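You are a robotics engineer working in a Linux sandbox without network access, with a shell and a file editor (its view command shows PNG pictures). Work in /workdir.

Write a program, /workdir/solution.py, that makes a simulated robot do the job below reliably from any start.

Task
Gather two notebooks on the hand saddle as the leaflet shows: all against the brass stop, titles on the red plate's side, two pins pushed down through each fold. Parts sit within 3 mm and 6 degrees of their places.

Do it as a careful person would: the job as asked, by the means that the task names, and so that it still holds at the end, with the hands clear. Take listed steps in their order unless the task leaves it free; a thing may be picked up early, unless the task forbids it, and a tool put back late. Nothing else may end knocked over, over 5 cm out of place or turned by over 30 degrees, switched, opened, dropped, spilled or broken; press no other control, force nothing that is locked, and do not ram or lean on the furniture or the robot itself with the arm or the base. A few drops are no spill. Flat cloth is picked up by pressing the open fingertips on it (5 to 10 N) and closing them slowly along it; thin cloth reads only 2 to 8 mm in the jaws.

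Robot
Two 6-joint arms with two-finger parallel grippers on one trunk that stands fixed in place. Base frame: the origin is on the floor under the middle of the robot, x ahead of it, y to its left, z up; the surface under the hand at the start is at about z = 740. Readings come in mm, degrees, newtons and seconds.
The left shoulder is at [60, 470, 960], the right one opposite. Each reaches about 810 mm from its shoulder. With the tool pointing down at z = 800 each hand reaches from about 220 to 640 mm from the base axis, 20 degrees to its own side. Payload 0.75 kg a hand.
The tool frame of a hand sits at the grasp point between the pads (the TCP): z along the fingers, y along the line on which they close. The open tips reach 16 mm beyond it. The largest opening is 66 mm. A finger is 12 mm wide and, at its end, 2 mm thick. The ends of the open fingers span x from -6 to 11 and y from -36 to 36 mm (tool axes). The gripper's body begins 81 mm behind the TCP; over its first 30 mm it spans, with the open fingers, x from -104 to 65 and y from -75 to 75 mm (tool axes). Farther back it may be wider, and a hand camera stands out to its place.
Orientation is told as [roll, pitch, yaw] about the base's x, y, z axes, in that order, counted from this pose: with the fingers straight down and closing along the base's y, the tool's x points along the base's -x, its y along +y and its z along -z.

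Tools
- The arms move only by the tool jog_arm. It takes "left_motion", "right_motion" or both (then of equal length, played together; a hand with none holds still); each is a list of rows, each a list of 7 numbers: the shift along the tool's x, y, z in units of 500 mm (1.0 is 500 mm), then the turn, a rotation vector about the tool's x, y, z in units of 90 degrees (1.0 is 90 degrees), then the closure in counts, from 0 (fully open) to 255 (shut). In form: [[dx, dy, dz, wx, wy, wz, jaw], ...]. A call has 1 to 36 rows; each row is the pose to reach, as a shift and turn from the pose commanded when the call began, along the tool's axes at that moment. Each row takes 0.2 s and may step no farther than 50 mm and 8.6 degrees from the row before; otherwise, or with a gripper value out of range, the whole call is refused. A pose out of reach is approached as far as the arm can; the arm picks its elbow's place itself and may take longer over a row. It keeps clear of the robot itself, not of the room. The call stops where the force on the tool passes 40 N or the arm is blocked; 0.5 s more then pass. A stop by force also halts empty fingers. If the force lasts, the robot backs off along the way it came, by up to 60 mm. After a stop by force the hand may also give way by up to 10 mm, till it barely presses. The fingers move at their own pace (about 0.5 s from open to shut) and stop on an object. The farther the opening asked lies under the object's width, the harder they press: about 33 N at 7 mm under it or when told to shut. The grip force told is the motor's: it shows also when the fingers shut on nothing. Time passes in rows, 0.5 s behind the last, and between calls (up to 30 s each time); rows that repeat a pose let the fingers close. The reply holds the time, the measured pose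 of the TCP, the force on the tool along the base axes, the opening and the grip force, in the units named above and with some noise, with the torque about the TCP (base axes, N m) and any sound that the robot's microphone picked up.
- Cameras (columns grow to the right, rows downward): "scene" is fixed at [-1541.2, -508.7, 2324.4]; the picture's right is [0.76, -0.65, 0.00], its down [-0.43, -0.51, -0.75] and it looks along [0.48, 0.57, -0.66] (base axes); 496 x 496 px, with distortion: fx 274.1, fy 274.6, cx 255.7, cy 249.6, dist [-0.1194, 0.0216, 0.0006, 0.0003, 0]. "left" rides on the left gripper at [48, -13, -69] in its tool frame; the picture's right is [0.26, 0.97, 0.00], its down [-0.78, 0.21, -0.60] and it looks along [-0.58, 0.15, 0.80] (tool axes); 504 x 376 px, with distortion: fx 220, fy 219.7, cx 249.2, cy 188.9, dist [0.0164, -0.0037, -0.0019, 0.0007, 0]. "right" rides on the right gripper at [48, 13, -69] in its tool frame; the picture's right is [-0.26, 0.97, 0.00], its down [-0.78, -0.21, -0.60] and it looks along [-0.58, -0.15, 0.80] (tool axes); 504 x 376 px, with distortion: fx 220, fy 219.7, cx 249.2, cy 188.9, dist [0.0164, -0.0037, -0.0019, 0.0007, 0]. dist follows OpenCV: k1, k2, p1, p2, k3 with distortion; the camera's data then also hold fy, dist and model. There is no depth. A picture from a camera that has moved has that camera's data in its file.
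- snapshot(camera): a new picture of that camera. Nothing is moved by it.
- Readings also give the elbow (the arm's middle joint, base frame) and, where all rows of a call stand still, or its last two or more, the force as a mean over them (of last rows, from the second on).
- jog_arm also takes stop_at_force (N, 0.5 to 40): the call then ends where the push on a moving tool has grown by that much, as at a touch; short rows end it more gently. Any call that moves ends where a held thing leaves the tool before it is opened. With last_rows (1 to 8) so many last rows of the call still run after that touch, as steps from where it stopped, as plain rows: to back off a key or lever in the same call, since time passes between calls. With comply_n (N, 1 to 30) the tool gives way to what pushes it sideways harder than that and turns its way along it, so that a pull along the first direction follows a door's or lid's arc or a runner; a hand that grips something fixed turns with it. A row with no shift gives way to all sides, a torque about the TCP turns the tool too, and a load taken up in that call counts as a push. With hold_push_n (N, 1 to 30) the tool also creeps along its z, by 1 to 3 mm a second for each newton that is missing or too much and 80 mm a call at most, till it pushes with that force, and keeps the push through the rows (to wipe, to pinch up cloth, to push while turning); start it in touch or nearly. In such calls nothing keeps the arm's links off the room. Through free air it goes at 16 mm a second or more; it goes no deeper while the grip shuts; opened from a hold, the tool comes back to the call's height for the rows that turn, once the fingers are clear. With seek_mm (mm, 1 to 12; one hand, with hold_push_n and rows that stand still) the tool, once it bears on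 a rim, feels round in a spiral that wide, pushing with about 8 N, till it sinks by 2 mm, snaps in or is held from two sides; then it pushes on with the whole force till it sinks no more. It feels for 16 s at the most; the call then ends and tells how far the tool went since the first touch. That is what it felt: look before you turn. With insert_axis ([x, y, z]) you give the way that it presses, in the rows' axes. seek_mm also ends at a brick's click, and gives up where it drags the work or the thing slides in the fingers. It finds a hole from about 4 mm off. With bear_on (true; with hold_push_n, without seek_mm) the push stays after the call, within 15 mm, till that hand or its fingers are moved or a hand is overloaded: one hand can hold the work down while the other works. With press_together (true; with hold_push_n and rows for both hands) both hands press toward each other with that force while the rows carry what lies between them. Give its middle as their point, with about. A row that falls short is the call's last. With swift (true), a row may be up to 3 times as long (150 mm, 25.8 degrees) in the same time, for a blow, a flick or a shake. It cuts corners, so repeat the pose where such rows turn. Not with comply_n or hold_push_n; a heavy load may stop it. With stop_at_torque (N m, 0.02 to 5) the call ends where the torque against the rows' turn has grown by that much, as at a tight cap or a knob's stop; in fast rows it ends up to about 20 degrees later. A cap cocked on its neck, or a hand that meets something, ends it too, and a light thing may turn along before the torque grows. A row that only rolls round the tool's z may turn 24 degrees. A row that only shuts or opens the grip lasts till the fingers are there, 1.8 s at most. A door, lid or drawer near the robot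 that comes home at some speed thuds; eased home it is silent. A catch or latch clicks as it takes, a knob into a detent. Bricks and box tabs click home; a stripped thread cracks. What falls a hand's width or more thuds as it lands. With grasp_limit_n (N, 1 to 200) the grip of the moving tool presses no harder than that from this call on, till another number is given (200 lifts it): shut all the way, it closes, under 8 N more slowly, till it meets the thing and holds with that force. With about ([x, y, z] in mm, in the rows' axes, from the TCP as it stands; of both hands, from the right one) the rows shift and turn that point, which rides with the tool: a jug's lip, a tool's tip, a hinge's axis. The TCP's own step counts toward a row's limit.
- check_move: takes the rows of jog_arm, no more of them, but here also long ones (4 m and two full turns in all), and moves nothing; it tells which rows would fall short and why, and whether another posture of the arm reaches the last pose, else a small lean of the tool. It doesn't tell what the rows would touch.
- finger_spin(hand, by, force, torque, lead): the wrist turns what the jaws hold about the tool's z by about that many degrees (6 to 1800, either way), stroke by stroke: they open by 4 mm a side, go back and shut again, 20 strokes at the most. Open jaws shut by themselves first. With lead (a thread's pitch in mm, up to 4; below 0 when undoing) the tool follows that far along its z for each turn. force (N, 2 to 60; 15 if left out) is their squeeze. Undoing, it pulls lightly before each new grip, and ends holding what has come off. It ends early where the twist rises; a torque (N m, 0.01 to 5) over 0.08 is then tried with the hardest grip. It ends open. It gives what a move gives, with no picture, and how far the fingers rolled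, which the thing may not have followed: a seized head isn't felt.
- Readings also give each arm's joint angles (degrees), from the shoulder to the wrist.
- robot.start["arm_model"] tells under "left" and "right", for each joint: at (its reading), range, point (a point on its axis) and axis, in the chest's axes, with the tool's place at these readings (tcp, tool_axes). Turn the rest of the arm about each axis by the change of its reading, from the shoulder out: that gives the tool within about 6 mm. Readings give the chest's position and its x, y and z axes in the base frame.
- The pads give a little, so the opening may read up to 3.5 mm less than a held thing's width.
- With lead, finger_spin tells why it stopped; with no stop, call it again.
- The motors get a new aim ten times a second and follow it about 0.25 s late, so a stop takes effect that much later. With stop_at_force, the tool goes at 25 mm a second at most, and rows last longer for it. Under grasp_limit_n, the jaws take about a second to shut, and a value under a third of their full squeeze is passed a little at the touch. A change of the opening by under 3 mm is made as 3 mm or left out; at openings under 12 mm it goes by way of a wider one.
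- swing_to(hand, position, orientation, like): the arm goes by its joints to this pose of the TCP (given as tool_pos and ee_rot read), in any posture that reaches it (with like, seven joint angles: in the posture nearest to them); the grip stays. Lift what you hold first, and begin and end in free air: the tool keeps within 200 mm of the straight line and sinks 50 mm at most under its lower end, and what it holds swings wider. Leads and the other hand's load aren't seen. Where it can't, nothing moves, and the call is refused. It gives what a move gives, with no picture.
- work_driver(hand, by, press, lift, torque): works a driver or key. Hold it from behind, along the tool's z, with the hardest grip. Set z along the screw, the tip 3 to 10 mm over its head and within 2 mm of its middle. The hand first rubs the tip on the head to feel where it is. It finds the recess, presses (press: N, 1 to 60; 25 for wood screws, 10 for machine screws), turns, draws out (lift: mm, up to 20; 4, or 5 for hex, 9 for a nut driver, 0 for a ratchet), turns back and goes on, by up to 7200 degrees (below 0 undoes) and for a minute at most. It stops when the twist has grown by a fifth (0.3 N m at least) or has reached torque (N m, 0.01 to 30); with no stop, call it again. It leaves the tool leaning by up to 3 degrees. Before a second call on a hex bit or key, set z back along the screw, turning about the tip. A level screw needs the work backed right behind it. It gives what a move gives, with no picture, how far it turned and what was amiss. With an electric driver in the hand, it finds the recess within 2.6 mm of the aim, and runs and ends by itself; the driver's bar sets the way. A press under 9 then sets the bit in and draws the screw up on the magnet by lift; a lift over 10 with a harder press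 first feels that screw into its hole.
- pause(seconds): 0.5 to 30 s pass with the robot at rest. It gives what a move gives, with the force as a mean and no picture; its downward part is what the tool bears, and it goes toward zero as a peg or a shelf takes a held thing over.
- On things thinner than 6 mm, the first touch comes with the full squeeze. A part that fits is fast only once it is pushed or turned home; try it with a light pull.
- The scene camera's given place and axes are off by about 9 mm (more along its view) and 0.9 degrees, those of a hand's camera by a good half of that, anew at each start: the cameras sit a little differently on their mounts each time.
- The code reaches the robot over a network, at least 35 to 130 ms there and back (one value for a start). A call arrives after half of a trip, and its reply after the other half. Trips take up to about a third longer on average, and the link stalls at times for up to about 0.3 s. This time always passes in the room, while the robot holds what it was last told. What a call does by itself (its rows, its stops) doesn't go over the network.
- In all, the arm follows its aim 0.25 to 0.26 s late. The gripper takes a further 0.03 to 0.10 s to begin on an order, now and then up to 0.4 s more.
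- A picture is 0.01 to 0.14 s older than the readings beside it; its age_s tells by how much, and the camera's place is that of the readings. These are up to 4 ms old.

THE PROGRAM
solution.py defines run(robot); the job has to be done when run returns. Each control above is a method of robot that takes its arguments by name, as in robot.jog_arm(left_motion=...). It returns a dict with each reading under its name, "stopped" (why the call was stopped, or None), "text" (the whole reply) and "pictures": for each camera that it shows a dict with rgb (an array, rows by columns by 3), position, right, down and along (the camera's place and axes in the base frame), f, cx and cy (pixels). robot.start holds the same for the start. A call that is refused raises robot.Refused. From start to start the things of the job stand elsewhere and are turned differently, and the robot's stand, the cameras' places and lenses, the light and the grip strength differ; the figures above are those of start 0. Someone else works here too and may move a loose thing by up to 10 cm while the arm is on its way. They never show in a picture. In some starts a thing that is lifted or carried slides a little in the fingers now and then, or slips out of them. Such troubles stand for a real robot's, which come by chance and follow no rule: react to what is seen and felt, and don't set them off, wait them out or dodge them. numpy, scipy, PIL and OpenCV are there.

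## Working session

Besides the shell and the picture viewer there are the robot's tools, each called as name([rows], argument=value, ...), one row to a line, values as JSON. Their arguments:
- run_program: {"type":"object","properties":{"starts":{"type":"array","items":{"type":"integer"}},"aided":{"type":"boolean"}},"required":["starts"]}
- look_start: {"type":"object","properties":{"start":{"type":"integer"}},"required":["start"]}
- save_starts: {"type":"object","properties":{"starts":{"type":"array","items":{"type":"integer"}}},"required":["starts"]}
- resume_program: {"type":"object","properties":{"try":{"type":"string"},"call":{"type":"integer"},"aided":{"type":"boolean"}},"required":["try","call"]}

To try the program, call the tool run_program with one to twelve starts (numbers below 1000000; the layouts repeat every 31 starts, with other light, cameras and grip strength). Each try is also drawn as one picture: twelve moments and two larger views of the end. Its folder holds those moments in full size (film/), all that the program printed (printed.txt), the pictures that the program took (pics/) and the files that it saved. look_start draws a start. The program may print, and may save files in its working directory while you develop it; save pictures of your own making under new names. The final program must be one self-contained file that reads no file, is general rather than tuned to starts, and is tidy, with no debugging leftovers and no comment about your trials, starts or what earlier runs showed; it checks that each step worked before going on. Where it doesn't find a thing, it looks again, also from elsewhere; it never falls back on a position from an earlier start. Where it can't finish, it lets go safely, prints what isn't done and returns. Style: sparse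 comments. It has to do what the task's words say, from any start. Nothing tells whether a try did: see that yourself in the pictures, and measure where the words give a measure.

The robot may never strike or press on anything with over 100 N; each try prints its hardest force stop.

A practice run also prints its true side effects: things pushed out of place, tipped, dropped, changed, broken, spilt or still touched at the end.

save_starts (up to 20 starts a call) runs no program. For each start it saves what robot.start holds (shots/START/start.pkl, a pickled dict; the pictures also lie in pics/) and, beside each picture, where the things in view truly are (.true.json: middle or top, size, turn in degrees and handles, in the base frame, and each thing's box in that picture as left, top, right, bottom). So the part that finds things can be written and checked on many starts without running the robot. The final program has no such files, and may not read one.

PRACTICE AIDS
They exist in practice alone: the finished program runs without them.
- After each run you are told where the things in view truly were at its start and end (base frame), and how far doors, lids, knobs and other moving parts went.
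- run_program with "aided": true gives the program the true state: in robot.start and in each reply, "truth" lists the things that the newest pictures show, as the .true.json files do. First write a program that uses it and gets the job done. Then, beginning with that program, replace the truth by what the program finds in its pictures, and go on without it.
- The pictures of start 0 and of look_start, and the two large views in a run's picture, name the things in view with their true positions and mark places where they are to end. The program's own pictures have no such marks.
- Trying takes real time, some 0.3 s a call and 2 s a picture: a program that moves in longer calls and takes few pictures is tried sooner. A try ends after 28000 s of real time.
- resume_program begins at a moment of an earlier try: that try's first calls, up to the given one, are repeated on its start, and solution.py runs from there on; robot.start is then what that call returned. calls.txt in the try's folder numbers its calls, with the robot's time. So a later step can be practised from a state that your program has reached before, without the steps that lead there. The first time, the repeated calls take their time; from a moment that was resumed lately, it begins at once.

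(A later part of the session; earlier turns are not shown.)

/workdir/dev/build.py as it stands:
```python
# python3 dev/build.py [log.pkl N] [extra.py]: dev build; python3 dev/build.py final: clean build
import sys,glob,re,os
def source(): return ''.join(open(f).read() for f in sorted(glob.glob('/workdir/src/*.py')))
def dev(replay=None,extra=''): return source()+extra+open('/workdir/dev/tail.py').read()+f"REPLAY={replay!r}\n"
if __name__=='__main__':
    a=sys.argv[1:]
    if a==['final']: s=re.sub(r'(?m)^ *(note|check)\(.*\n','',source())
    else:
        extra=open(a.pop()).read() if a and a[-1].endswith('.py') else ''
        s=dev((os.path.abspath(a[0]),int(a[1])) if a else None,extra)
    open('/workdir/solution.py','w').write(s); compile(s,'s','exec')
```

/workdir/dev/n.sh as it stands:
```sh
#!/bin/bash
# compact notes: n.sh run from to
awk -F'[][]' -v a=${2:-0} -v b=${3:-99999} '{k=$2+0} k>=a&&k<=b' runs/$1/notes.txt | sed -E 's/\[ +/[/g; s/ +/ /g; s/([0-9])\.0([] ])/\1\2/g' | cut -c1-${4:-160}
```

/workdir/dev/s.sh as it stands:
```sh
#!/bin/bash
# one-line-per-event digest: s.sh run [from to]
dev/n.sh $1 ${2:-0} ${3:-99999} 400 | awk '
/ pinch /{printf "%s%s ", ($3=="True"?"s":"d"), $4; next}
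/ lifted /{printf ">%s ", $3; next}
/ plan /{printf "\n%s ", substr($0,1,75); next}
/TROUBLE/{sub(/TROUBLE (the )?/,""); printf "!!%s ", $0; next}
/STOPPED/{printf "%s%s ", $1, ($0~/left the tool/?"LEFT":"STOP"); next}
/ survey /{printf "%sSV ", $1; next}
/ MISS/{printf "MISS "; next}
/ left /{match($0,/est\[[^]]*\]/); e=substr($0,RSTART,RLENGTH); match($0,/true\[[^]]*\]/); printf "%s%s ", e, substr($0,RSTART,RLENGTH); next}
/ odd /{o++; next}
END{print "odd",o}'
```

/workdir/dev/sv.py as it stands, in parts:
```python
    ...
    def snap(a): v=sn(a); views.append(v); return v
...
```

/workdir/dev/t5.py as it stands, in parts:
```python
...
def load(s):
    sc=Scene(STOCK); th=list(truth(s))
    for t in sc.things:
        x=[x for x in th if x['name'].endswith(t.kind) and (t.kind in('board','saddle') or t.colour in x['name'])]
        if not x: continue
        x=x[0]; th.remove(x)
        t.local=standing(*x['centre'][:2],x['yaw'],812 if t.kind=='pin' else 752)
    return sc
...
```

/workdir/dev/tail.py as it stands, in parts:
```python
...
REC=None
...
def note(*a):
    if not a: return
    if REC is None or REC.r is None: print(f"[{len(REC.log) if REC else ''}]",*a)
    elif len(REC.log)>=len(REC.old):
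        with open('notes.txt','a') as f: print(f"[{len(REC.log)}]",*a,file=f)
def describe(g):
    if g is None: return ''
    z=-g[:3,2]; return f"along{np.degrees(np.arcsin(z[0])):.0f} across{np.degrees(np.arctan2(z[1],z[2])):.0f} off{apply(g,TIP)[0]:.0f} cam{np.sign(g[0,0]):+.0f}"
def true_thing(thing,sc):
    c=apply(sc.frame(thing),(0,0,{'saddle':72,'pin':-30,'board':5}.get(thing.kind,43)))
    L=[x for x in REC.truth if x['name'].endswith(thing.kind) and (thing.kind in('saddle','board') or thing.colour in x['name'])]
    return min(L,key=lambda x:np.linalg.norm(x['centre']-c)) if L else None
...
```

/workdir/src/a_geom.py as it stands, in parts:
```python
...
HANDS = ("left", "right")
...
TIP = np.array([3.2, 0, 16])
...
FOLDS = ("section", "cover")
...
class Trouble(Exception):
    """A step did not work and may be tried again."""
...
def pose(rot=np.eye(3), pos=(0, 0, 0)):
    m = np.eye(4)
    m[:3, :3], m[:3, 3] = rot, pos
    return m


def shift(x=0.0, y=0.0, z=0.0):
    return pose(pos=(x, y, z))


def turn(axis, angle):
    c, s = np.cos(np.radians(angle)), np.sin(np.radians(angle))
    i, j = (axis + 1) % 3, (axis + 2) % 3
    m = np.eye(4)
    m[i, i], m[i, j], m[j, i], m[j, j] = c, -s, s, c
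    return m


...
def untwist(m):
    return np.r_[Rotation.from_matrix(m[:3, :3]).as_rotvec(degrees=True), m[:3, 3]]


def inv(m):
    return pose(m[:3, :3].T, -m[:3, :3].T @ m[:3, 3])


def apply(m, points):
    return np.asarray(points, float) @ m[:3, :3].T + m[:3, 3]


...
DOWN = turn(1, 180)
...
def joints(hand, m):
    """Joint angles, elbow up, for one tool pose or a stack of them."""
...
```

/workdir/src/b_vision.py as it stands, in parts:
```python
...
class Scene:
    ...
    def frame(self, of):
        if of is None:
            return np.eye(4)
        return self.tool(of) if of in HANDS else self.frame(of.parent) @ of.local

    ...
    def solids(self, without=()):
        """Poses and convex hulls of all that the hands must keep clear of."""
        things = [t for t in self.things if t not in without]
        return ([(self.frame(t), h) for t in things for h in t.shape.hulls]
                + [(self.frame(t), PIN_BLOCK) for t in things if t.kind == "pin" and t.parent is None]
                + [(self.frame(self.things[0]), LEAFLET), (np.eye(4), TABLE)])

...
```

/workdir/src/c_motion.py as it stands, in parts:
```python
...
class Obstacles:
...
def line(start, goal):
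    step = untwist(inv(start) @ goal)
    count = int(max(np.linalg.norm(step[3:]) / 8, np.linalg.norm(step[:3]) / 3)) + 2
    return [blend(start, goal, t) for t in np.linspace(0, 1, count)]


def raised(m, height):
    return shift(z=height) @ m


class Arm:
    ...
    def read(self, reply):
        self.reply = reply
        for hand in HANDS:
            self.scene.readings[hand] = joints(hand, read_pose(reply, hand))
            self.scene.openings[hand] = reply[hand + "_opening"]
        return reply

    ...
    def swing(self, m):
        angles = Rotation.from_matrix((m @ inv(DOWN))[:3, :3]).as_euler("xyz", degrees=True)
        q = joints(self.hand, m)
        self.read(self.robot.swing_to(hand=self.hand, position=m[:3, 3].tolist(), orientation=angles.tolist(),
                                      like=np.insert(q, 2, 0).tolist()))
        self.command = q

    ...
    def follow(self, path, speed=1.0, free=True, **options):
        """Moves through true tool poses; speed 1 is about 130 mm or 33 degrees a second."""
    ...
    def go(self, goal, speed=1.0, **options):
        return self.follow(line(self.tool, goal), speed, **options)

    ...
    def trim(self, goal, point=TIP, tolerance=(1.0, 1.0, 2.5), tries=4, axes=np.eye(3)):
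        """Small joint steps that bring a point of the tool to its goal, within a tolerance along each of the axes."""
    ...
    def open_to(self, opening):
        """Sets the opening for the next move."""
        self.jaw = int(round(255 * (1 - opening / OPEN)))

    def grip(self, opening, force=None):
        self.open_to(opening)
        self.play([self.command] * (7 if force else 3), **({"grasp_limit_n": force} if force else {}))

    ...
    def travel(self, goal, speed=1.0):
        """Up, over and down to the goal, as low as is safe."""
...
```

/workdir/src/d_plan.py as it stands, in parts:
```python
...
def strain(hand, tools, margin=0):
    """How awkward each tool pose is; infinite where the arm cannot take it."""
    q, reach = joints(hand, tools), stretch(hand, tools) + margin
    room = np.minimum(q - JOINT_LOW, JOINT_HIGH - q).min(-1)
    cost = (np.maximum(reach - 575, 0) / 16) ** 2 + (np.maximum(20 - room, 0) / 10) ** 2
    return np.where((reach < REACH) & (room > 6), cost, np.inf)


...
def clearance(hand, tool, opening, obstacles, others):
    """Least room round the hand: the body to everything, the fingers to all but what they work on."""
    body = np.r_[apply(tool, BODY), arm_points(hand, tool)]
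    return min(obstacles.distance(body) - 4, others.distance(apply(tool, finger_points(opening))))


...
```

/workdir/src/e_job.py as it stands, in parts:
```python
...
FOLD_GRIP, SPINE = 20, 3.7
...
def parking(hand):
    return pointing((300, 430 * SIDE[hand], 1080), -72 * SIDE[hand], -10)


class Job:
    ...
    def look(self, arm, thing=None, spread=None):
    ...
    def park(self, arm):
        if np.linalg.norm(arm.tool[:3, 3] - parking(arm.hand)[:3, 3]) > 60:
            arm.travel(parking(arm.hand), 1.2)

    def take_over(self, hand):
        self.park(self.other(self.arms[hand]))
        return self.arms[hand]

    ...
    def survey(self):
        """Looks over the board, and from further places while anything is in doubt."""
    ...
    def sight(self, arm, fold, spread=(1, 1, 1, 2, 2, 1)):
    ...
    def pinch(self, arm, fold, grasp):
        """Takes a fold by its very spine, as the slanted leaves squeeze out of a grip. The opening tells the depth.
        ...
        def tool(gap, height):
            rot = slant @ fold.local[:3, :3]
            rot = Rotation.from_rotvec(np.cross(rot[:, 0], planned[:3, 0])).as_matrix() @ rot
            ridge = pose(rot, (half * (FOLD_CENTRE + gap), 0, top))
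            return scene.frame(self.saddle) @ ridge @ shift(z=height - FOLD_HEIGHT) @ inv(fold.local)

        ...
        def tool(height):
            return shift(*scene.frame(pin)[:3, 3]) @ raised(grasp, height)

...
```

```bash
cd /workdir && cat > dev/g6.py <<'EOF'

def leaf_grasp(end,leaf,theta,s0,d,cam):
    L=shift(end*70,0,84.5)@turn(0,20*leaf)@shift(z=-s0)
    R=turn(1,end*theta)@turn(2,0 if cam*end>0 else 180)@DOWN
    return L@shift(-end*d)@R@shift(*-np.array([8.1 if cam>0 else -1.7,0,16]))
def stress(self,arm,fold,p0,o):
    hand=arm.hand; F=self.scene.frame(fold)
    def see():
        arm.snap(); tt=true_thing(fold,self.scene); o.append(f"t{tt['tilt']}")
    p1=raised(p0,30); tip=pose(F[:3,:3],apply(p1,TIP))
    def path(P,s): return lambda: arm.follow([arm.tool]+sum([line(a,b)[1:] for a,b in zip([arm.tool]+P,P)],[]),s)
    def wait(): arm.read(self.robot.pause(seconds=10)); return True
    turns=[raised(tip@turn(*a)@inv(tip)@p1,15) for a in ((0,8),(0,-8),(1,-8),(2,12),(2,-12))]+[p1]
    side=[tip@shift(*a)@inv(tip)@p1 for a in ((0,12,0),(0,-12,0),(15,0,0),(-15,0,0))]+[p1]
    for k,stage in enumerate((path([raised(p0,45)],1.2),wait,path([raised(p0,130),p1],.7),path(turns,.7),path(side,.7),path([raised(p0,130),p1],1.5),path(turns+side,1.3))):
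        ok=stage() and arm.opening>0.9; o.append(arm.opening if ok else f'X{k}')
        if not ok: return False
        if k in(0,6): see()
    return True
def work(self):
    global FOLD_GRIP
    self.arms["right"].swing(parking("right")); self.survey(); scene=self.scene
    folds=[t for t in self.parts if t.kind in FOLDS and scene.frame(t)[2,2]>.997]
    def best(gs,op,pool=None,hands=HANDS):
        return max([(min(clearance(h,scene.frame(t)@g,op,ob,ob),30)-strain(h,(scene.frame(t)@g)[None])[0],k,h,t,g) for t in pool or folds for ob in [Obstacles(scene.solids([t]))] for h in hands for k,g in enumerate(gs)],key=lambda x:x[0])
    if CLOSE:
        gs=[turn(2,f)@shift(x,0,86-dep)@turn(1,al)@turn(2,180)@DOWN@shift(0,0,-16) for f in(0,180) for x,dep,al in [(45,55,0)]]
        c,k,h,fold,g=best(gs,66); arm=self.take_over(h); arm.open_to(66); arm.travel(raised(scene.frame(fold)@g,90)); self.sight(arm,fold)
        for i,(x,dep,al) in enumerate([(45,55,0),(45,62,0),(38,50,20),(10,55,0),(0,62,0)]):
            arm.go(scene.frame(fold)@turn(2,180*k)@shift(x,0,86-dep)@turn(1,al)@turn(2,180)@DOWN@shift(0,0,-16),.3); v=self.look(arm,fold,(.3,.3,.3,.5,.5,.3))
            note('close',i,len(REC.log),fold,apply(inv(scene.frame(fold)),v.camera[:3,3]))
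            pickle.dump(dict(image=v.image.astype(np.uint8),camera=inv(scene.frame(fold))@v.camera,f=v.f,centre=v.centre),open(f'close{i}.pkl','wb'))
        arm.go(raised(arm.tool,100))
    for theta,s0,d,cam,force in LEAF:
        c,k,h,fold,g=best([leaf_grasp(e,l,theta,s0,d,cam) for e in(1,-1) for l in(1,-1)],12,[t for t in folds if t.kind=='section'])
        if c<6: note('skip',c); continue
        arm=self.take_over(h); arm.open_to(12); G=lambda b=0:scene.frame(fold)@g@shift(z=-b)
        try:
            arm.travel(raised(G(70),30)); self.sight(arm,fold,(1,1,3,4,4,1)); arm.go(G(35),.4); self.sight(arm,fold); arm.go(G(),.2); self.sight(arm,fold); arm.trim(G(),tolerance=(1.2,1.2,2.5))
        except Trouble as e: note('T',e); arm.go(G(80),.5); continue
        err=untwist(inv(G())@arm.tool); arm.grip(0,force); p0=arm.tool; o=[arm.opening]; arm.go(raised(p0,15),.15); o.append(arm.opening); v=arm.snap(); o.append(f"t{true_thing(fold,scene)['tilt']}")
        if stress(self,arm,fold,p0,o): arm.go(raised(p0,1),.2,free=False)
        note('LEAF',h,fold,theta,s0,d,cam,force,err[3:],'|',*o); arm.grip(12); arm.go(arm.tool@shift(z=-70),.4); arm.go(raised(arm.tool,30)); self.look(arm,fold,(1,1,3,4,4,1))
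    fold=max([t for t in folds if t.colour=='white'],key=lambda t:t.local[1,3]); home=scene.frame(fold)
    for along,force in SPINES:
        gs=[turn(2,f)@shift(0,0,83)@turn(1,al)@turn(2,90-90*sd)@DOWN@shift(*-TIP+(4.9*sd*np.clip(al/15,-1,1),0,0)) for f in(0,) for al in(along,-along) for sd in(1,-1)]
        c,k,h,fold,g=best(gs,40,[fold]); FOLD_GRIP=force; self.slippery=True; arm=self.take_over(h); o=[]
        if c<2: note('skip',along,c); continue
        try:
            arm.open_to(40); (arm.travel if np.linalg.norm((arm.tool-scene.frame(fold))[:3,3])>200 else arm.go)(raised(scene.frame(fold)@g,45)); self.sight(arm,fold,(1,1,3,4,4,1)); arm.go(scene.frame(fold)@g,.4)
            self.take=lambda *a:o.append(a[2]); self.pinch(arm,fold,g)
        except Trouble as e:
            note('T',e); arm.grip(40); arm.go(raised(arm.tool,50)); self.park(arm); self.survey(); continue
        p0=o.pop()
        if stress(self,arm,fold,p0,o): arm.go(raised(p0,0),.2,free=False)
        note('SPINE',h,along,force,describe(g),'|',*o); arm.grip(40); arm.go(raised(p0,50),.5)
    raise EndOfLog
Job.work=work
CLOSE=1
LEAF=[(30,65,8,1,200),(40,55,10,1,200),(40,55,10,1,15),(45,55,10,-1,200),(25,75,7,1,200)]
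SPINES=[(a,f) for f in(10,20,4,200) for a in(30,10,45,0,20)]
EOF
python3 dev/build.py dev/g6.py
```

```text
(no output)
```

run_program(starts=[5,2], aided=true)

```text
start 5: the program ran to its end; ended at 1037 s after 516 calls; force stops 0; side effects: none; picture: runs/030_start5/film.png
truly, at the start (base frame, mm): gathering saddle middle [578.0, 67.0, 824.0], turned 118.0 degrees; white folded section middle [374.0, 365.0, 795.0], turned -88.0 degrees; white folded section middle [623.0, -238.0, 795.0], turned -92.0 degrees; yellow folded section middle [383.0, -79.0, 795.0], turned 85.0 degrees; yellow folded section middle [646.0, 410.0, 788.0], turned -82.0 degrees; blue folded section middle [504.0, 438.0, 795.0], turned 101.0 degrees; blue folded section middle [361.0, -316.0, 795.0], turned -70.0 degrees; teal folded cover middle [333.0, 169.0, 788.0], turned -97.0 degrees; purple folded cover middle [513.0, -349.0, 795.0], turned -60.0 degrees; red register pin middle [361.0, 68.0, 782.0], turned -88.0 degrees; red register pin middle [363.0, 18.0, 782.0], turned -88.0 degrees; red register pin middle [416.0, 70.0, 782.0], turned -88.0 degrees; red register pin middle [418.0, 20.0, 782.0], turned -88.0 degrees; gathering board middle [488.0, 48.0, 757.0], turned -88.0 degrees
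truly, at the end (base frame, mm): gathering saddle middle [578.0, 67.0, 824.0], turned 118.0 degrees; white folded section middle [434.0, 351.0, 795.0], turned -89.0 degrees; white folded section middle [623.0, -239.0, 795.0], turned -92.0 degrees; yellow folded section middle [383.0, -79.0, 795.0], turned 85.0 degrees; yellow folded section middle [646.0, 410.0, 788.0], turned -82.0 degrees; blue folded section middle [556.0, 408.0, 795.0], turned 91.0 degrees; blue folded section middle [361.0, -316.0, 795.0], turned -70.0 degrees; teal folded cover middle [333.0, 169.0, 788.0], turned -97.0 degrees; purple folded cover middle [513.0, -349.0, 795.0], turned -60.0 degrees; red register pin middle [361.0, 68.0, 782.0], turned -88.0 degrees; red register pin middle [363.0, 18.0, 782.0], turned -88.0 degrees; red register pin middle [416.0, 70.0, 782.0], turned -88.0 degrees; red register pin middle [418.0, 20.0, 782.0], turned -88.0 degrees; address label middle [569.0, 705.0, 816.0], turned -90.0 degrees; gathering board middle [488.0, 48.0, 757.0], turned -88.0 degrees; label feeder middle [622.0, 705.0, 777.0], turned -90.0 degrees
truly, parts that move: brown mailer right inner wall turns from 90 (shut) to 0 (open) degrees: -0 at the start, -0 to -0 on the way, -0 at the end
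Not done, as row 8 steps farther than a row can; nothing moved. Still to place: white section, white section, yellow section, yellow section, blue section, blue section, teal cover, purple cover, red pin, red pin, red pin, red pin
The hands are not clear yet, as row 6 steps farther than a row can; nothing moved.
The hands are not clear yet, as row 6 steps farther than a row can; nothing moved.
The hands are not clear yet, as row 6 steps farther than a row can; nothing moved.
GOOD 0 bad white[318  -6  43]a27 white[-291  104   43]a30 yellow[-37 241  43]a33 yellow[ 271 -221   36]a20

start 2: the program ran to its end; ended at 399 s after 247 calls; force stops 0; side effects: hand saddle is still touched; picture: runs/030_start2/film.png
truly, at the start (base frame, mm): gathering saddle middle [522.0, 53.0, 824.0], turned -85.0 degrees; white folded section middle [330.0, 357.0, 795.0], turned -85.0 degrees; white folded section middle [591.0, -233.0, 795.0], turned -85.0 degrees; yellow folded section middle [370.0, -111.0, 795.0], turned -85.0 degrees; yellow folded section middle [526.0, 378.0, 795.0], turned 88.0 degrees; blue folded section middle [437.0, 336.0, 795.0], turned -85.0 degrees; blue folded section middle [409.0, -350.0, 795.0], turned 95.0 degrees; teal folded cover middle [351.0, 164.0, 795.0], turned -179.0 degrees; purple folded cover middle [496.0, -216.0, 795.0], turned -99.0 degrees; red register pin middle [334.0, 60.0, 782.0], turned -85.0 degrees; red register pin middle [338.0, 11.0, 782.0], turned -85.0 degrees; red register pin middle [389.0, 65.0, 782.0], turned -85.0 degrees; red register pin middle [393.0, 15.0, 782.0], turned -85.0 degrees; gathering board middle [462.0, 47.0, 757.0], turned -85.0 degrees
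truly, at the end (base frame, mm): gathering saddle middle [548.0, 54.0, 824.0], turned -94.0 degrees; white folded section middle [345.0, 360.0, 795.0], turned -87.0 degrees; white folded section middle [592.0, -233.0, 795.0], turned -85.0 degrees; yellow folded section middle [371.0, -111.0, 795.0], turned -85.0 degrees; yellow folded section middle [548.0, 386.0, 795.0], turned 102.0 degrees; blue folded section middle [481.0, 346.0, 795.0], turned -68.0 degrees; blue folded section middle [424.0, -312.0, 795.0], turned 95.0 degrees; teal folded cover middle [353.0, 165.0, 795.0], turned -180.0 degrees; purple folded cover middle [498.0, -216.0, 795.0], turned -99.0 degrees; gathering board middle [464.0, 47.0, 757.0], turned -85.0 degrees; address label middle [519.0, 705.0, 816.0], turned -90.0 degrees; label feeder middle [572.0, 705.0, 777.0], turned -90.0 degrees; brown mailer right inner wall middle [404.0, 744.0, 741.0], turned to -0.0 degrees (shut 90.0, open 0.0)
truly, parts that move: brown mailer right inner wall turns from 90 (shut) to 0 (open) degrees: -0 at the start, -0 to -0 on the way, -0 at the end; brown mailer right wall top turns from 90 (shut) to 0 (open) degrees: -0 at the start, -0 to -0 on the way, -0 at the end
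Not done, as the left arm was stopped on its way. Still to place: white section, white section, yellow section, yellow section, blue section, blue section, teal cover, purple cover, red pin, red pin, red pin, red pin
The hands are not clear yet, as the left arm was stopped on its way.
The hands are not clear yet, as the left arm was stopped on its way.
The hands are not clear yet, as the left arm was stopped on its way.
GOOD 0 bad white[-291 -224   43]a7 white[283  64  43]a9 yellow[ 177 -165   43]a9 yellow[-331  -23   43]a16
```

```bash
cd /workdir && for s in 5 2; do echo "== $s"; dev/n.sh 030_start$s 0 9999 170 | grep -v -E ' pick | odd ' | awk '/ pinch /{printf "%s%s ", ($3=="True"?"s":"d"), $4; next} / lifted /{printf ">%s ", $3; next} /left the tool/{next} {print}' | cut -c1-230 | head -60; done; ls runs/030_start5
```

```text
== 5
[19] survey [3.1, 1.5, 2] [1.5, 1.5, 1.6, 1.6, 1.6, 1.3, 1.5, 1.6, 1.4, 1.4, 1.5, 1.5, 1.4]
[23] close 0 23 white section [-94.4 -10.8 117.4]
[25] close 1 25 white section [-94.8 -12.3 109.4]
[27] close 2 27 white section [-113.7 -12.6 99.2]
[29] close 3 29 white section [-60.5 -13.8 115.5]
[31] close 4 31 white section [-49.5 -12.4 109.2]
[42] LEAF left blue section 30 65 8 1 200 [0.5 -1 -0.4] | 0.4 0.4 t0 X0
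[57] LEAF left blue section 40 55 10 1 200 [0.1 -0.9 -0.3] | 0.4 0.4 t1 X0
[72] LEAF left blue section 40 55 10 1 15 [0.9 -0.4 0.1] | 0.4 0.4 t1 X0
[87] LEAF left blue section 45 55 10 -1 200 [0.2 0.3 -1] | 0.4 0.4 t1 X0
[103] LEAF left blue section 25 75 7 1 200 [-0.2 -0.8 -0.6] | 0.4 0.4 t0 X0
s6.1 >6.1 d3.6 >3.6 [130] SPINE left 30 10 along30 across-0 off-4 cam-1 | 3.6 t0 3.6 3.6 3.6 3.6 3.6 3.6 t1
s5.4 >5.4 d4 >4.0 [150] SPINE left 10 10 along10 across-0 off-3 cam-1 | 4 t1 3.6 X2
s6.1 >6.1 d4.3 d3.6 >3.6 [180] SPINE left 45 10 along-45 across-0 off3 cam-1 | 3.6 t0 3.6 3.6 3.6 3.6 3.6 3.6 t1
s6.1 >6.1 d4 >4.0 [206] SPINE left 0 10 along-0 across-0 off0 cam-1 | 4 t0 4 4 4 4 4 3.6 t0
s6.1 >6.1 d3.6 >3.6 [234] SPINE left 20 10 along20 across-0 off-5 cam-1 | 3.6 t0 3.6 3.2 3.2 3.2 3.2 3.2 t0
s5.8 >5.0 d3.6 >3.6 [260] SPINE left 30 20 along30 across-0 off-4 cam-1 | 3.6 t0 3.6 3.6 3.6 3.6 3.6 2.5 t6
s5 >4.3 d4 >3.2 [280] SPINE left 10 20 along10 across-0 off-3 cam-1 | 3.2 t1 X1
s5.8 >5.8 d3.6 >3.6 [307] SPINE left 45 20 along-45 across-0 off3 cam-1 | 3.6 t0 3.6 3.6 3.6 3.6 3.6 3.6 t1
s6.5 >5.0 d4.3 d3.6 >3.6 [339] SPINE left 0 20 along-0 across-0 off0 cam-1 | 3.6 t0 3.6 3.6 3.6 3.2 3.2 3.2 t0
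s5.8 >5.0 d3.6 >3.6 [367] SPINE left 20 20 along20 across-0 off-5 cam-1 | 3.6 t0 3.2 3.2 3.2 3.2 3.2 3.2 t0
s6.8 >6.8 d4.3 d4 >4.0 [396] SPINE left 30 4 along30 across-0 off-4 cam-1 | 4 t0 4 4 4 4 4 4 t1
s6.1 >6.1 d4.7 d4 >4.0 [425] SPINE left 10 4 along10 across-0 off-3 cam-1 | 4 t0 4 4 4 4 4 4 t1
s6.1 >6.1 d4 >4.0 [451] SPINE left 45 4 along45 across-0 off-3 cam-1 | 4 t1 4 4 4 4 4 4 t1
s6.5 >6.1 d4 >4.0 [474] SPINE left 0 4 along-0 across-0 off0 cam-1 | 4 t0 4 4 4 4 X5
s6.1 >6.1 d4 >4.0 [501] SPINE left 20 4 along20 across-0 off-5 cam-1 | 4 t1 4 4 4 4 4 4 t1
[512] REFUSED jog_arm row 8 steps farther than a row can; nothing moved
[513] REFUSED jog_arm row 6 steps farther than a row can; nothing moved
[514] REFUSED jog_arm row 6 steps farther than a row can; nothing moved
[515] REFUSED jog_arm row 6 steps farther than a row can; nothing moved
[516] cpu 25
== 2
[19] survey [5.3, 2.5, 3.5] [1.5, 1.6, 1.4, 1.5, 1.5, 1.6, 1.5, 1.6, 1.4, 1.4, 1.5, 1.5, 1.5]
[23] close 0 23 yellow section [92.6 -10.7 113]
[25] close 1 25 yellow section [92.8 -10.6 104.9]
[27] close 2 27 yellow section [111.5 -10.5 97.1]
[29] close 3 29 yellow section [59 -12.5 111.8]
[31] close 4 31 yellow section [48.5 -12.8 104.4]
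[43] LEAF right blue section 30 65 8 1 200 [0.3 0.3 0.6] | 0.3 0.3 t0 X0
[58] LEAF right blue section 40 55 10 1 200 [0.2 0.7 0.7] | 0.3 0.3 t0 X0
[73] LEAF right blue section 40 55 10 1 15 [-0.5 0.4 -0.4] | 0.3 0.3 t0 X0
[83] T the blue section is not where it was
[95] LEAF right blue section 25 75 7 1 200 [0.4 -0 0.6] | 0.3 0.3 t0 X0
s5.4 >5.4 d3.9 >3.6 [124] SPINE left 30 10 along30 across-0 off-4 cam-1 | 3.6 t1 3.6 3.3 3.3 3.3 3.3 3.3 t1
s4.8 >0.0 s5.4 >5.1 d3.9 >3.6 [150] SPINE left 10 10 along10 across-0 off-3 cam-1 | 3.6 t2 X1
s0 s0 s0.6 s0.3 s0 s0 s0.3 s0 s0.3 s0.6 s0 s0 [240] T the fingers get no hold of the white section
[243] STOPPED stopped in row 7 (left hand): the arm was blocked (hand on something outside); the commanded pose is now the measured one
[244] STOPPED stopped in row 3 (left hand): the arm was blocked (hand on something outside); the commanded pose is now the measured one
[245] STOPPED stopped in row 2 (left hand): the arm was blocked (hand on something outside); the commanded pose is now the measured one
[246] STOPPED stopped in row 2 (left hand): the arm was blocked; the commanded pose is now the measured one
[247] cpu 15
calls.txt
close0.pkl
close1.pkl
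close2.pkl
close3.pkl
close4.pkl
film
film.png
log.pkl
notes.txt
pics
printed.txt
solution.py
```

```bash
cd /workdir && cat > /tmp/cl.py <<'EOF'
import sys; sys.path[:0]=['.','dev']
import build; exec(build.dev())
T=[]
for run in ('030_start5','030_start2'):
  row=[]
  for i,x in ((1,70),(2,70),(4,35)):
    d=pickle.load(open(f'runs/{run}/close{i}.pkl','rb')); C=d['camera']; x*=np.sign(C[0,3])
    p=apply(inv(C),(x,0,82)); u=d['f']*p[:2]/p[2]+d['centre']
    im=cv2.getRectSubPix(d['image'],(110,110),tuple(map(float,u))); row.append(cv2.resize(im,None,fx=4,fy=4,interpolation=cv2.INTER_CUBIC)); print(p[2]/d['f'])
  T.append(np.hstack(row))
cv2.imwrite('/tmp/a.png',np.vstack(T)[...,::-1])
for run in ('030_start5','030_start2'):
  L=pickle.load(open(f'runs/{run}/log.pkl','rb'))['log']
  for k in range(32,104):
    n,kw,r=L[k]
    if n=='snapshot':
        t=r['truth']; t=t['things'] if isinstance(t,dict) else t
        for x in t:
            if x['name'].startswith('blue') and x['centre'][2]>797: print(run,k,x['centre'],x['tilt'])
    elif r.get('stopped'): print(k,r['stopped'])
EOF
python3 /tmp/cl.py
```

```text
0.1736254591814058
0.21442051920522268
0.14573209956479602
0.15068410332153404
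0.19945349642029297
0.12632017917843671
030_start5 40 [505.0, 438.0, 811.0] 0
030_start5 55 [515.0, 435.0, 811.0] 1
030_start5 70 [531.0, 428.0, 810.0] 1
030_start5 85 [542.0, 416.0, 810.0] 1
030_start5 101 [549.0, 411.0, 811.0] 0
030_start2 41 [409.0, -350.0, 810.0] 0
030_start2 56 [399.0, -345.0, 810.0] 0
030_start2 71 [408.0, -342.0, 811.0] 0
030_start2 93 [414.0, -317.0, 810.0] 0
```

View /tmp/a.png

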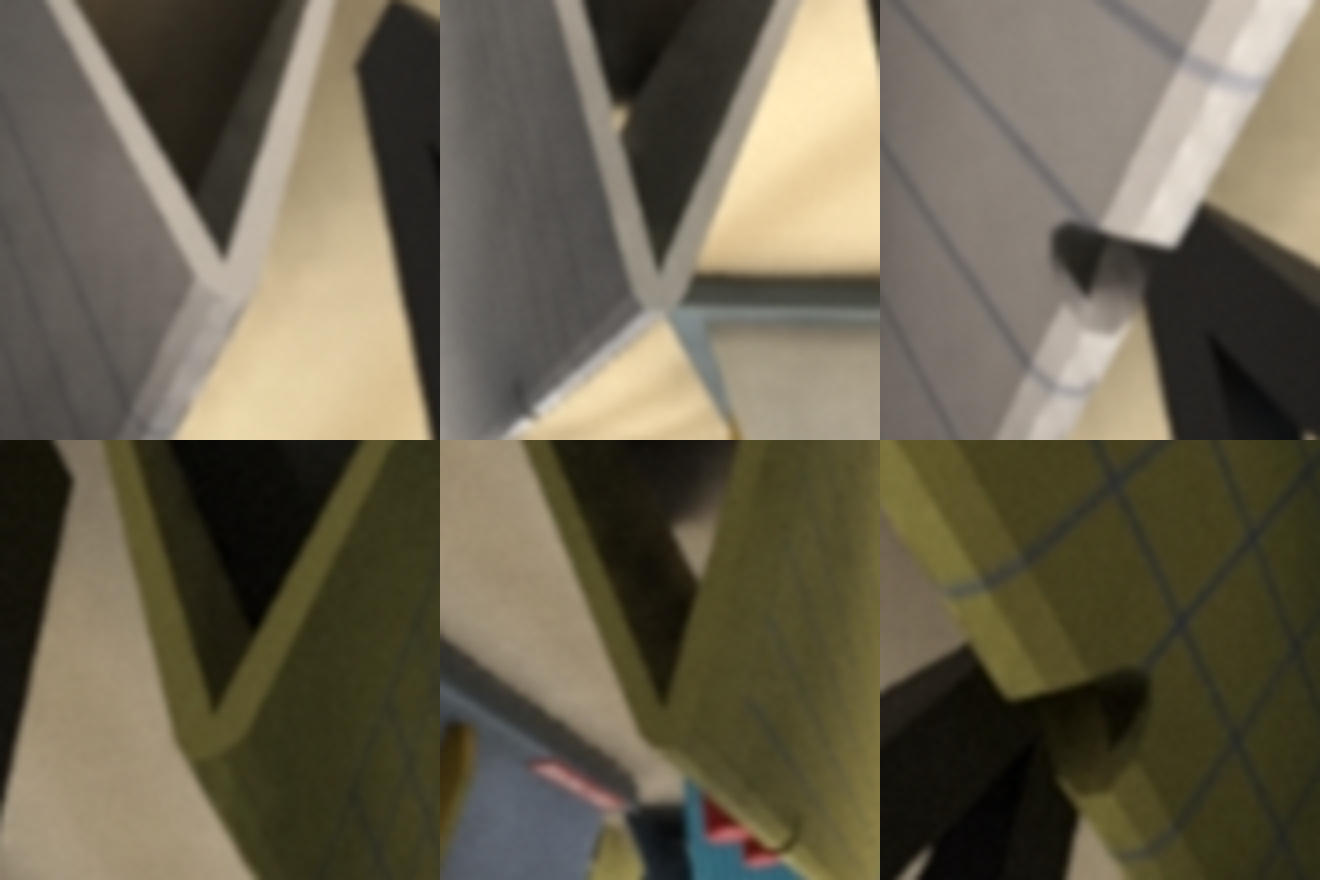

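```bash
cd /workdir && dev/n.sh 030_start2 140 250 150 | grep -v ' pinch ' | awk 'NR<=7||NR>=14' | head -20; cat > /tmp/q.py <<'EOF'
import sys; sys.path[:0]=['.','dev']
import build; exec(build.dev())
for run,a,b in (('030_start2',148,160),('030_start2',238,247),('030_start5',502,514)):
    L=pickle.load(open(f'runs/{run}/log.pkl','rb'))['log']
    for k in range(a,b):
        n,kw,r=L[k]
        if n=='snapshot': continue
        rows=np.array(kw.get('left_motion') or kw.get('right_motion') or [[0]*7])
        print(k,n,len(rows),*( [r] if isinstance(r,str) else [np.array(r['left_tool_pos']),np.array(r['left_joint angles']),r['left_opening']]))
        if isinstance(r,str) and k==512: print(np.c_[rows[:10,:3]*500,rows[:10,3:6]*90])
EOF
python3 /tmp/q.py
```

```text
[141] pick white sup0.98/64 S0.00/0 est[-322.2 -166.7 43.8] rpy[-0.1 0.1 -0.9] true[-321.7 -166.6 43] y-1 t0
[147] lifted 3.6
[150] SPINE left 10 10 along10 across-0 off-3 cam-1 | 3.6 t2 X1
[154] pick white sup0.96/57 S0.00/0 est[-323.2 -152.9 43.3] rpy[-0.4 0.5 -1.2] true[-321.4 -151.6 43] y-1 t0
[157] pick white sup1.00/42 S0.00/0 est[-322.2 -151.4 44] rpy[-0.2 -0 -1.1] true[-321.4 -151.6 43] y-1 t0
[164] pick white sup0.96/55 S0.00/0 est[-321.8 -151.7 44] rpy[-0.3 0.1 -1] true[-321.4 -151.6 43] y-1 t0
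[171] pick white sup0.96/56 S0.00/0 est[-322.1 -151.7 44.1] rpy[-0.3 0.1 -1.1] true[-321.4 -151.6 43] y-1 t0
[220] pick white sup0.96/55 S0.00/0 est[-322.1 -151.8 44.1] rpy[-0.4 0.1 -1.1] true[-321.4 -151.6 43] y-1 t0
[227] pick white sup0.96/54 S0.00/0 est[-322.1 -151.6 44.1] rpy[-0.5 0.1 -1.1] true[-321.4 -151.6 43] y-1 t0
[234] pick white sup0.98/55 S0.00/0 est[-321.9 -151.6 44] rpy[-0.4 0.1 -1] true[-321.4 -151.6 43] y-1 t0
[240] T the fingers get no hold of the white section
[243] STOPPED stopped in row 7 (left hand): the arm was blocked (hand on something outside); the commanded pose is now the measured one
[244] STOPPED stopped in row 3 (left hand): the arm was blocked (hand on something outside); the commanded pose is now the measured one
[245] STOPPED stopped in row 2 (left hand): the arm was blocked (hand on something outside); the commanded pose is now the measured one
[246] STOPPED stopped in row 2 (left hand): the arm was blocked; the commanded pose is now the measured one
[247] cpu 15
149 pause 1 [328.8 360.9 896.0] [ 28.0   2.0   0.0 121.7  -9.4  65.6 -52.9] 0.0
150 jog_arm 3 [328.3 360.6 896.4] [ 28.0   2.0   0.0 121.6  -9.2  65.9 -53.0] 39.9
151 jog_arm 3 [328.6 361.3 899.4] [ 28.0   1.8   0.0 121.3  -9.5  66.6 -53.2] 39.9
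152 jog_arm 30 [329.5 356.1 899.6] [  37.1   20.7    0.0  105.6  -21.1   93.6 -175.1] 39.9
154 jog_arm 36 [329.2 355.8 899.2] [  37.2   20.7    0.0  105.6  -21.2   93.6 -175.1] 39.9
155 jog_arm 28 [347.0 390.6 884.9] [ 34.0  27.9   0.0 103.7 -28.5  97.5 -53.3] 39.9
157 jog_arm 23 [358.5 389.0 876.1] [  31.3   35.9    0.0   95.2  -26.6  105.4 -175.2] 39.9
158 jog_arm 14 [358.6 389.0 876.1] [  31.3   35.9    0.0   95.2  -26.6  105.4 -175.2] 39.9
159 jog_arm 4 [356.1 389.8 873.5] [  31.4   35.9    0.0   95.9  -26.3  104.8 -175.2] 39.9
238 jog_arm 7 [337.6 369.9 881.0] [  32.5   33.9    0.0   96.0  -19.7  106.4 -175.3] 0.0
239 jog_arm 3 [337.7 370.0 880.9] [  32.5   33.9    0.0   96.0  -19.8  106.4 -175.3] 15.9
240 jog_arm 3 [337.7 370.0 880.9] [  32.5   34.0    0.0   96.0  -19.8  106.4 -175.3] 39.9
241 jog_arm 6 [410.6 375.8 860.6] [  30.4   48.6    0.0   77.3  -31.9  114.3 -167.7] 39.9
242 jog_arm 30 [411.0 345.7 827.3] [  34.3   58.5    0.0   68.7  -33.2  119.3 -147.1] 39.9
243 jog_arm 30 [441.2 339.5 820.5] [  33.1   64.2    0.0   56.9  -35.8  122.4 -151.5] 39.9
244 jog_arm 29 [454.2 335.0 819.3] [  32.8   67.3    0.0   50.2  -37.4  124.9 -154.4] 39.9
245 jog_arm 32 [458.7 331.9 822.7] [  32.7   68.0    0.0   47.7  -37.9  125.8 -155.7] 39.9
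502 jog_arm 6 [436.5 347.9 901.7] [ 28.2  18.6   0.0  98.9 -21.6  72.5 -53.6] 40.0
503 jog_arm 30 [438.0 347.9 899.3] [  30.3   24.0    0.0   93.6  -25.7   80.9 -174.8] 40.0
505 jog_arm 36 [437.2 347.8 897.6] [  30.4   24.0    0.0   93.9  -25.8   80.6 -175.0] 40.0
506 jog_arm 36 [446.0 368.7 880.5] [ 27.2  27.1   0.0  92.9 -26.1  80.6  -9.1] 40.0
507 jog_arm 7 [450.9 378.1 875.7] [ 26.0  28.4   0.0  92.1 -26.9  80.8 -23.3] 40.0
509 jog_arm 12 [445.5 379.7 872.6] [ 30.0  19.5   0.0 109.0 -40.4  62.5 -77.1] 40.0
510 jog_arm 25 [459.9 374.2 866.6] [  25.8   33.3    0.0   86.2  -26.2   85.3 -175.0] 40.0
511 jog_arm 11 row 8 steps farther than a row can; nothing moved
512 jog_arm 33 row 6 steps farther than a row can; nothing moved
[[  7.9  14.8   3.6   3.6   4.0   4.6]
 [ 15.8  27.3   6.1   8.3   6.9   9.4]
 [ 23.3  38.0   7.2  13.8   8.6  14.6]
 [ 30.1  47.4   7.1  20.0   8.8  19.9]
 [ 36.2  56.1   5.6  26.4   7.3  25.5]
 [ 41.6  64.6   2.8  32.7   4.2  31.3]
 [ 52.5  68.3  -5.9  34.9   4.0  26.2]
 [ 63.1  64.0 -11.4  37.6   4.0  20.1]
 [ 72.7  62.7 -18.3  39.8   3.8  13.3]
 [ 82.5  61.2 -25.7  41.8   3.6   6.0]]
513 jog_arm 33 row 6 steps farther than a row can; nothing moved
```

```bash
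cd /workdir && dev/s.sh 029_start2 | cut -c1-250 | tail -22
```

```text
[658] plan yellow section -1 left 0 0 along-5 across-0 off2 cam+1 [0 0 0 -7 s3.9 s4.8 [674]LEFT >0.0 s4.8 [679]LEFT >0.0 s5.1 [687]LEFT >0.0 s5.4 [695]LEFT >0.0 s4.2 s4.2 s6.3 [712]LEFT >0.0 s4.5 [719]LEFT >0.0 s5.4 [725]LEFT >0.0 s6 [733]LEFT >0.0 s
[797] plan yellow section -1 left 0.3 0.3 along10 across-0 off-3 cam-1 [0 0 s3.3 s3.3 s5.4 [821]LEFT >0.0 s4.2 s5.4 [833]LEFT >0.0 s5.1 [839]LEFT >0.0 s4.5 [847]LEFT >0.0 s4.8 [854]LEFT >0.0 s6.9 [862]LEFT >0.0 s5.7 [870]LEFT >0.0 s6.3 >3.3 [876]LEFT
[933] plan yellow section -1 left 0.6 0.6 along15 across-0 off-5 cam-1 [-0  s5.7 >3.3 [948]LEFT est[-81.5 -0.1 88]true[-81.3 0.1 88] 
[951] slide plan yellow section left 0 along5 across-0 off-2 cam-1 est[-81.1 -0.3 88.7]true[-82.3 0.2 88] 
[964] slide plan yellow section left 0 along5 across-0 off-2 cam-1 est[-81.1 -0.2 88.7]true[-82.3 0.2 88] 
[977] slide plan yellow section left 0 along5 across-0 off-2 cam-1 est[-75.2 -0.2 89.2]true[-77.3 -0.3 88] 
[990] plan yellow section 1 right 1.7 1.7 along30 across-0 off-4 cam-1 [6 0 s4.8 >2.4 [1012]LEFT est[79.9 -0.1 88.1]true[79.3 0.1 88] 
[1015] slide plan yellow section right 1.3 along30 across-4 off14 cam-1 est[77.6 0 88]true[76.2 -0.6 88] 
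[1027] slide plan yellow section right 1.3 along30 across-4 off14 cam-1 est[75.5 -0.1 88.7]true[76.2 -0.6 88] 
[1040] slide plan yellow section right 1.3 along30 across-4 off14 cam-1 est[73.9 -0.1 88]true[74.2 -0.5 88] 
[1052] plan blue section 1 right 1.7 1.7 along30 across-0 off-4 cam-1 [6 0  s5.7 >2.1 [1070]LEFT est[79.6 -0.1 92.4]true[80.3 0 92] 
[1073] slide plan blue section right 1.3 along30 across-4 off14 cam-1 est[78.8 0 92.2]true[79.3 0.1 92] 
[1085] slide plan blue section right 1.3 along30 across-4 off14 cam-1 est[78.4 -0 92.2]true[79.3 0.1 92] 
[1100] slide plan blue section right 1.3 along30 across-4 off14 cam-1 est[78.9 -0.1 92.2]true[79.3 0.1 92] 
[1115] slide plan blue section right 1.3 along30 across-4 off14 cam-1 est[78.9 -0 92.3]true[79.3 0.1 92] 
[1130] slide plan blue section right 1.3 along30 across-4 off14 cam-1 est[77.6 -0 92.3]true[78.3 0.2 92] 
[1143] slide plan blue section right 1.3 along30 across-4 off14 cam-1 est[76.2 0 93.5]true[78.3 0.2 92] 
[1157] slide plan blue section right 1.4 along30 across-4 off14 cam-1 est[75.8 -0.1 93.1]true[77.2 -0.7 92] 
[1170] slide plan blue section right 1.4 along30 across-4 off14 cam-1 est[75.6 -0.1 92.7]true[77.2 -0.7 92] 
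[1182] slide plan blue section right 1.4 along30 across-4 off14 cam-1 est[75.8 -0.1 92.6]true[77.3 0.3 92] 
[1193] slide plan blue section right 1.4 along30 across-4 off14 cam-1 est[75.9 -0.1 93]true[77.3 0.3 92] 
[1204] slide plan blue section right 1.4 along30 across-4 off14 cam-1 est[76.2 -0 93.4]true[77.3 0.3 92] odd 2
```

```bash
cd /workdir && python3 - <<'EOF'
s=open('dev/g6.py').read()
head=s[:s.index("def work(self):")].replace("arm.opening>0.9","arm.opening>1.5")
body='''def work(self):
    self.arms["right"].swing(parking("right")); self.survey(); scene=self.scene
    folds=[t for t in self.parts if t.kind in FOLDS and scene.frame(t)[2,2]>.997]; last=None; level=0
    for along,across,force in SPINES:
        gs=[shift(0,0,83)@turn(0,ac)@turn(1,al)@turn(2,90-90*sd)@DOWN@shift(*-TIP+(4.9*sd*np.clip(al/15,-1,1),0,0)) for ac in{across,-across} for al in(along,-along) for sd in(1,-1)]
        c,h,fold,g=max([(min(clearance(h,scene.frame(t)@g,40,ob,ob),20)-strain(h,(scene.frame(t)@g)[None])[0]+3*(t is last)-np.abs(joints(h,scene.frame(t)@g)-self.arms[h].q).max()/90,h,t,g) for t in folds for ob in [Obstacles(scene.solids([t]))] for h in HANDS for g in gs],key=lambda x:x[0])
        last=fold; arm=self.take_over(h); o=[]
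        try:
            arm.open_to(30); arm.travel(raised(scene.frame(fold)@g,35)); self.sight(arm,fold,(1,1,3,4,4,1)); arm.go(scene.frame(fold)@g,.4)
            for attempt in range(8):
                self.sight(arm,fold,(0.5,0.5,0.5,1,1,0.3)); spine=scene.frame(fold)@g
                arm.trim(raised(spine,level),tolerance=(1.5,1.5,.5)); z=(apply(arm.tool,TIP)-apply(spine,TIP))[2]; arm.grip(0,force); p0=arm.tool; z2=(apply(p0,TIP)-apply(spine,TIP))[2]
                o.append(f"{z:.1f}/{z2:.1f}:{arm.opening}")
                if 3.55<arm.opening<4.5: break
                level=(level+z2+np.clip((arm.opening-4)/.73,-2.5,3))/2; arm.grip(16)
            else: raise Trouble('nohold')
        except Trouble as e:
            note('T',e,*o); arm.grip(40); arm.go(raised(arm.tool,50)); self.park(arm); self.survey(); continue
        o.append('|'); arm.go(raised(p0,8),.08); o.append(arm.opening)
        if arm.holds and stress(self,arm,fold,p0,o): arm.go(raised(p0,0),.2,free=False)
        note('SPINE',h[0],fold.colour,force,describe(g),*o); arm.grip(30); arm.go(raised(p0,40),.5)
    raise EndOfLog
Job.work=work
SPINES=[(30,0,4),(45,0,4),(30,0,2),(30,0,7),(20,0,4),(30,8,4),(30,16,4),(45,16,4),(30,24,4),(60,0,4),(35,0,3),(0,0,4),(35,12,6),(35,0,5)]
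'''
open('dev/g7.py','w').write(head+body)
EOF
python3 dev/build.py dev/g7.py
```

```text
(no output)
```

run_program(starts=[2,4], aided=true)

```text
start 2: the program ran to its end; ended at 679 s after 315 calls; force stops 0; side effects: none; picture: runs/031_start2/film.png
truly, at the start (base frame, mm): gathering saddle middle [522.0, 53.0, 824.0], turned -85.0 degrees; white folded section middle [330.0, 357.0, 795.0], turned -85.0 degrees; white folded section middle [591.0, -233.0, 795.0], turned -85.0 degrees; yellow folded section middle [370.0, -111.0, 795.0], turned -85.0 degrees; yellow folded section middle [526.0, 378.0, 795.0], turned 88.0 degrees; blue folded section middle [437.0, 336.0, 795.0], turned -85.0 degrees; blue folded section middle [409.0, -350.0, 795.0], turned 95.0 degrees; teal folded cover middle [351.0, 164.0, 795.0], turned -179.0 degrees; purple folded cover middle [496.0, -216.0, 795.0], turned -99.0 degrees; red register pin middle [334.0, 60.0, 782.0], turned -85.0 degrees; red register pin middle [338.0, 11.0, 782.0], turned -85.0 degrees; red register pin middle [389.0, 65.0, 782.0], turned -85.0 degrees; red register pin middle [393.0, 15.0, 782.0], turned -85.0 degrees; gathering board middle [462.0, 47.0, 757.0], turned -85.0 degrees
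truly, at the end (base frame, mm): gathering saddle middle [522.0, 53.0, 824.0], turned -85.0 degrees; white folded section middle [312.0, 351.0, 795.0], turned -91.0 degrees; white folded section middle [591.0, -233.0, 795.0], turned -85.0 degrees; yellow folded section middle [370.0, -111.0, 795.0], turned -85.0 degrees; yellow folded section middle [526.0, 378.0, 795.0], turned 88.0 degrees; blue folded section middle [437.0, 336.0, 795.0], turned -85.0 degrees; blue folded section middle [409.0, -350.0, 795.0], turned 95.0 degrees; teal folded cover middle [351.0, 164.0, 795.0], turned -179.0 degrees; purple folded cover middle [497.0, -216.0, 795.0], turned -99.0 degrees; red register pin middle [334.0, 60.0, 782.0], turned -85.0 degrees; red register pin middle [338.0, 11.0, 782.0], turned -85.0 degrees; red register pin middle [389.0, 65.0, 782.0], turned -85.0 degrees; red register pin middle [393.0, 15.0, 782.0], turned -85.0 degrees; gathering board middle [462.0, 47.0, 757.0], turned -85.0 degrees; address label middle [519.0, 705.0, 816.0], turned -90.0 degrees; brown mailer right inner wall middle [404.0, 744.0, 741.0], turned to -0.0 degrees (shut 90.0, open 0.0)
truly, parts that move: brown mailer right inner wall turns from 90 (shut) to 0 (open) degrees: -0 at the start, -0 to -0 on the way, -0 at the end
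GOOD 0 bad white[-315 -183   43]a6 white[291  44  43]a0 yellow[ 150 -166   43]a0 yellow[-323   32   43]a7

start 4: the program ran to its end; ended at 628 s after 293 calls; force stops 0; side effects: none; picture: runs/031_start4/film.png
truly, at the start (base frame, mm): gathering saddle middle [497.0, -80.0, 824.0], turned -85.0 degrees; white folded section middle [342.0, 315.0, 795.0], turned -90.0 degrees; white folded section middle [615.0, -347.0, 794.0], turned 178.0 degrees; yellow folded section middle [325.0, -162.0, 795.0], turned -135.0 degrees; yellow folded section middle [595.0, 343.0, 795.0], turned 49.0 degrees; blue folded section middle [448.0, 335.0, 795.0], turned 113.0 degrees; blue folded section middle [340.0, -325.0, 795.0], turned -90.0 degrees; teal folded cover middle [370.0, 141.0, 795.0], turned -90.0 degrees; purple folded cover middle [461.0, -340.0, 795.0], turned -74.0 degrees; red register pin middle [320.0, 19.0, 782.0], turned -90.0 degrees; red register pin middle [320.0, -31.0, 782.0], turned -90.0 degrees; red register pin middle [375.0, 19.0, 782.0], turned -90.0 degrees; red register pin middle [375.0, -31.0, 782.0], turned -90.0 degrees; gathering board middle [446.0, -5.0, 757.0], turned -90.0 degrees
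truly, at the end (base frame, mm): gathering saddle middle [497.0, -80.0, 824.0], turned -85.0 degrees; white folded section middle [342.0, 315.0, 795.0], turned -90.0 degrees; white folded section middle [615.0, -347.0, 794.0], turned 178.0 degrees; yellow folded section middle [325.0, -161.0, 795.0], turned -135.0 degrees; yellow folded section middle [595.0, 343.0, 795.0], turned 49.0 degrees; blue folded section middle [449.0, 335.0, 795.0], turned 113.0 degrees; blue folded section middle [329.0, -304.0, 795.0], turned -90.0 degrees; teal folded cover middle [370.0, 141.0, 795.0], turned -90.0 degrees; purple folded cover middle [461.0, -340.0, 795.0], turned -74.0 degrees; red register pin middle [320.0, 19.0, 782.0], turned -90.0 degrees; red register pin middle [320.0, -31.0, 782.0], turned -90.0 degrees; red register pin middle [375.0, 19.0, 782.0], turned -90.0 degrees; red register pin middle [375.0, -31.0, 782.0], turned -90.0 degrees; gathering board middle [446.0, -5.0, 757.0], turned -90.0 degrees
GOOD 0 bad white[-407 -120   43]a5 white[276  94  42]a83 yellow[  66 -178   43]a50 yellow[-413  134   43]a46
```

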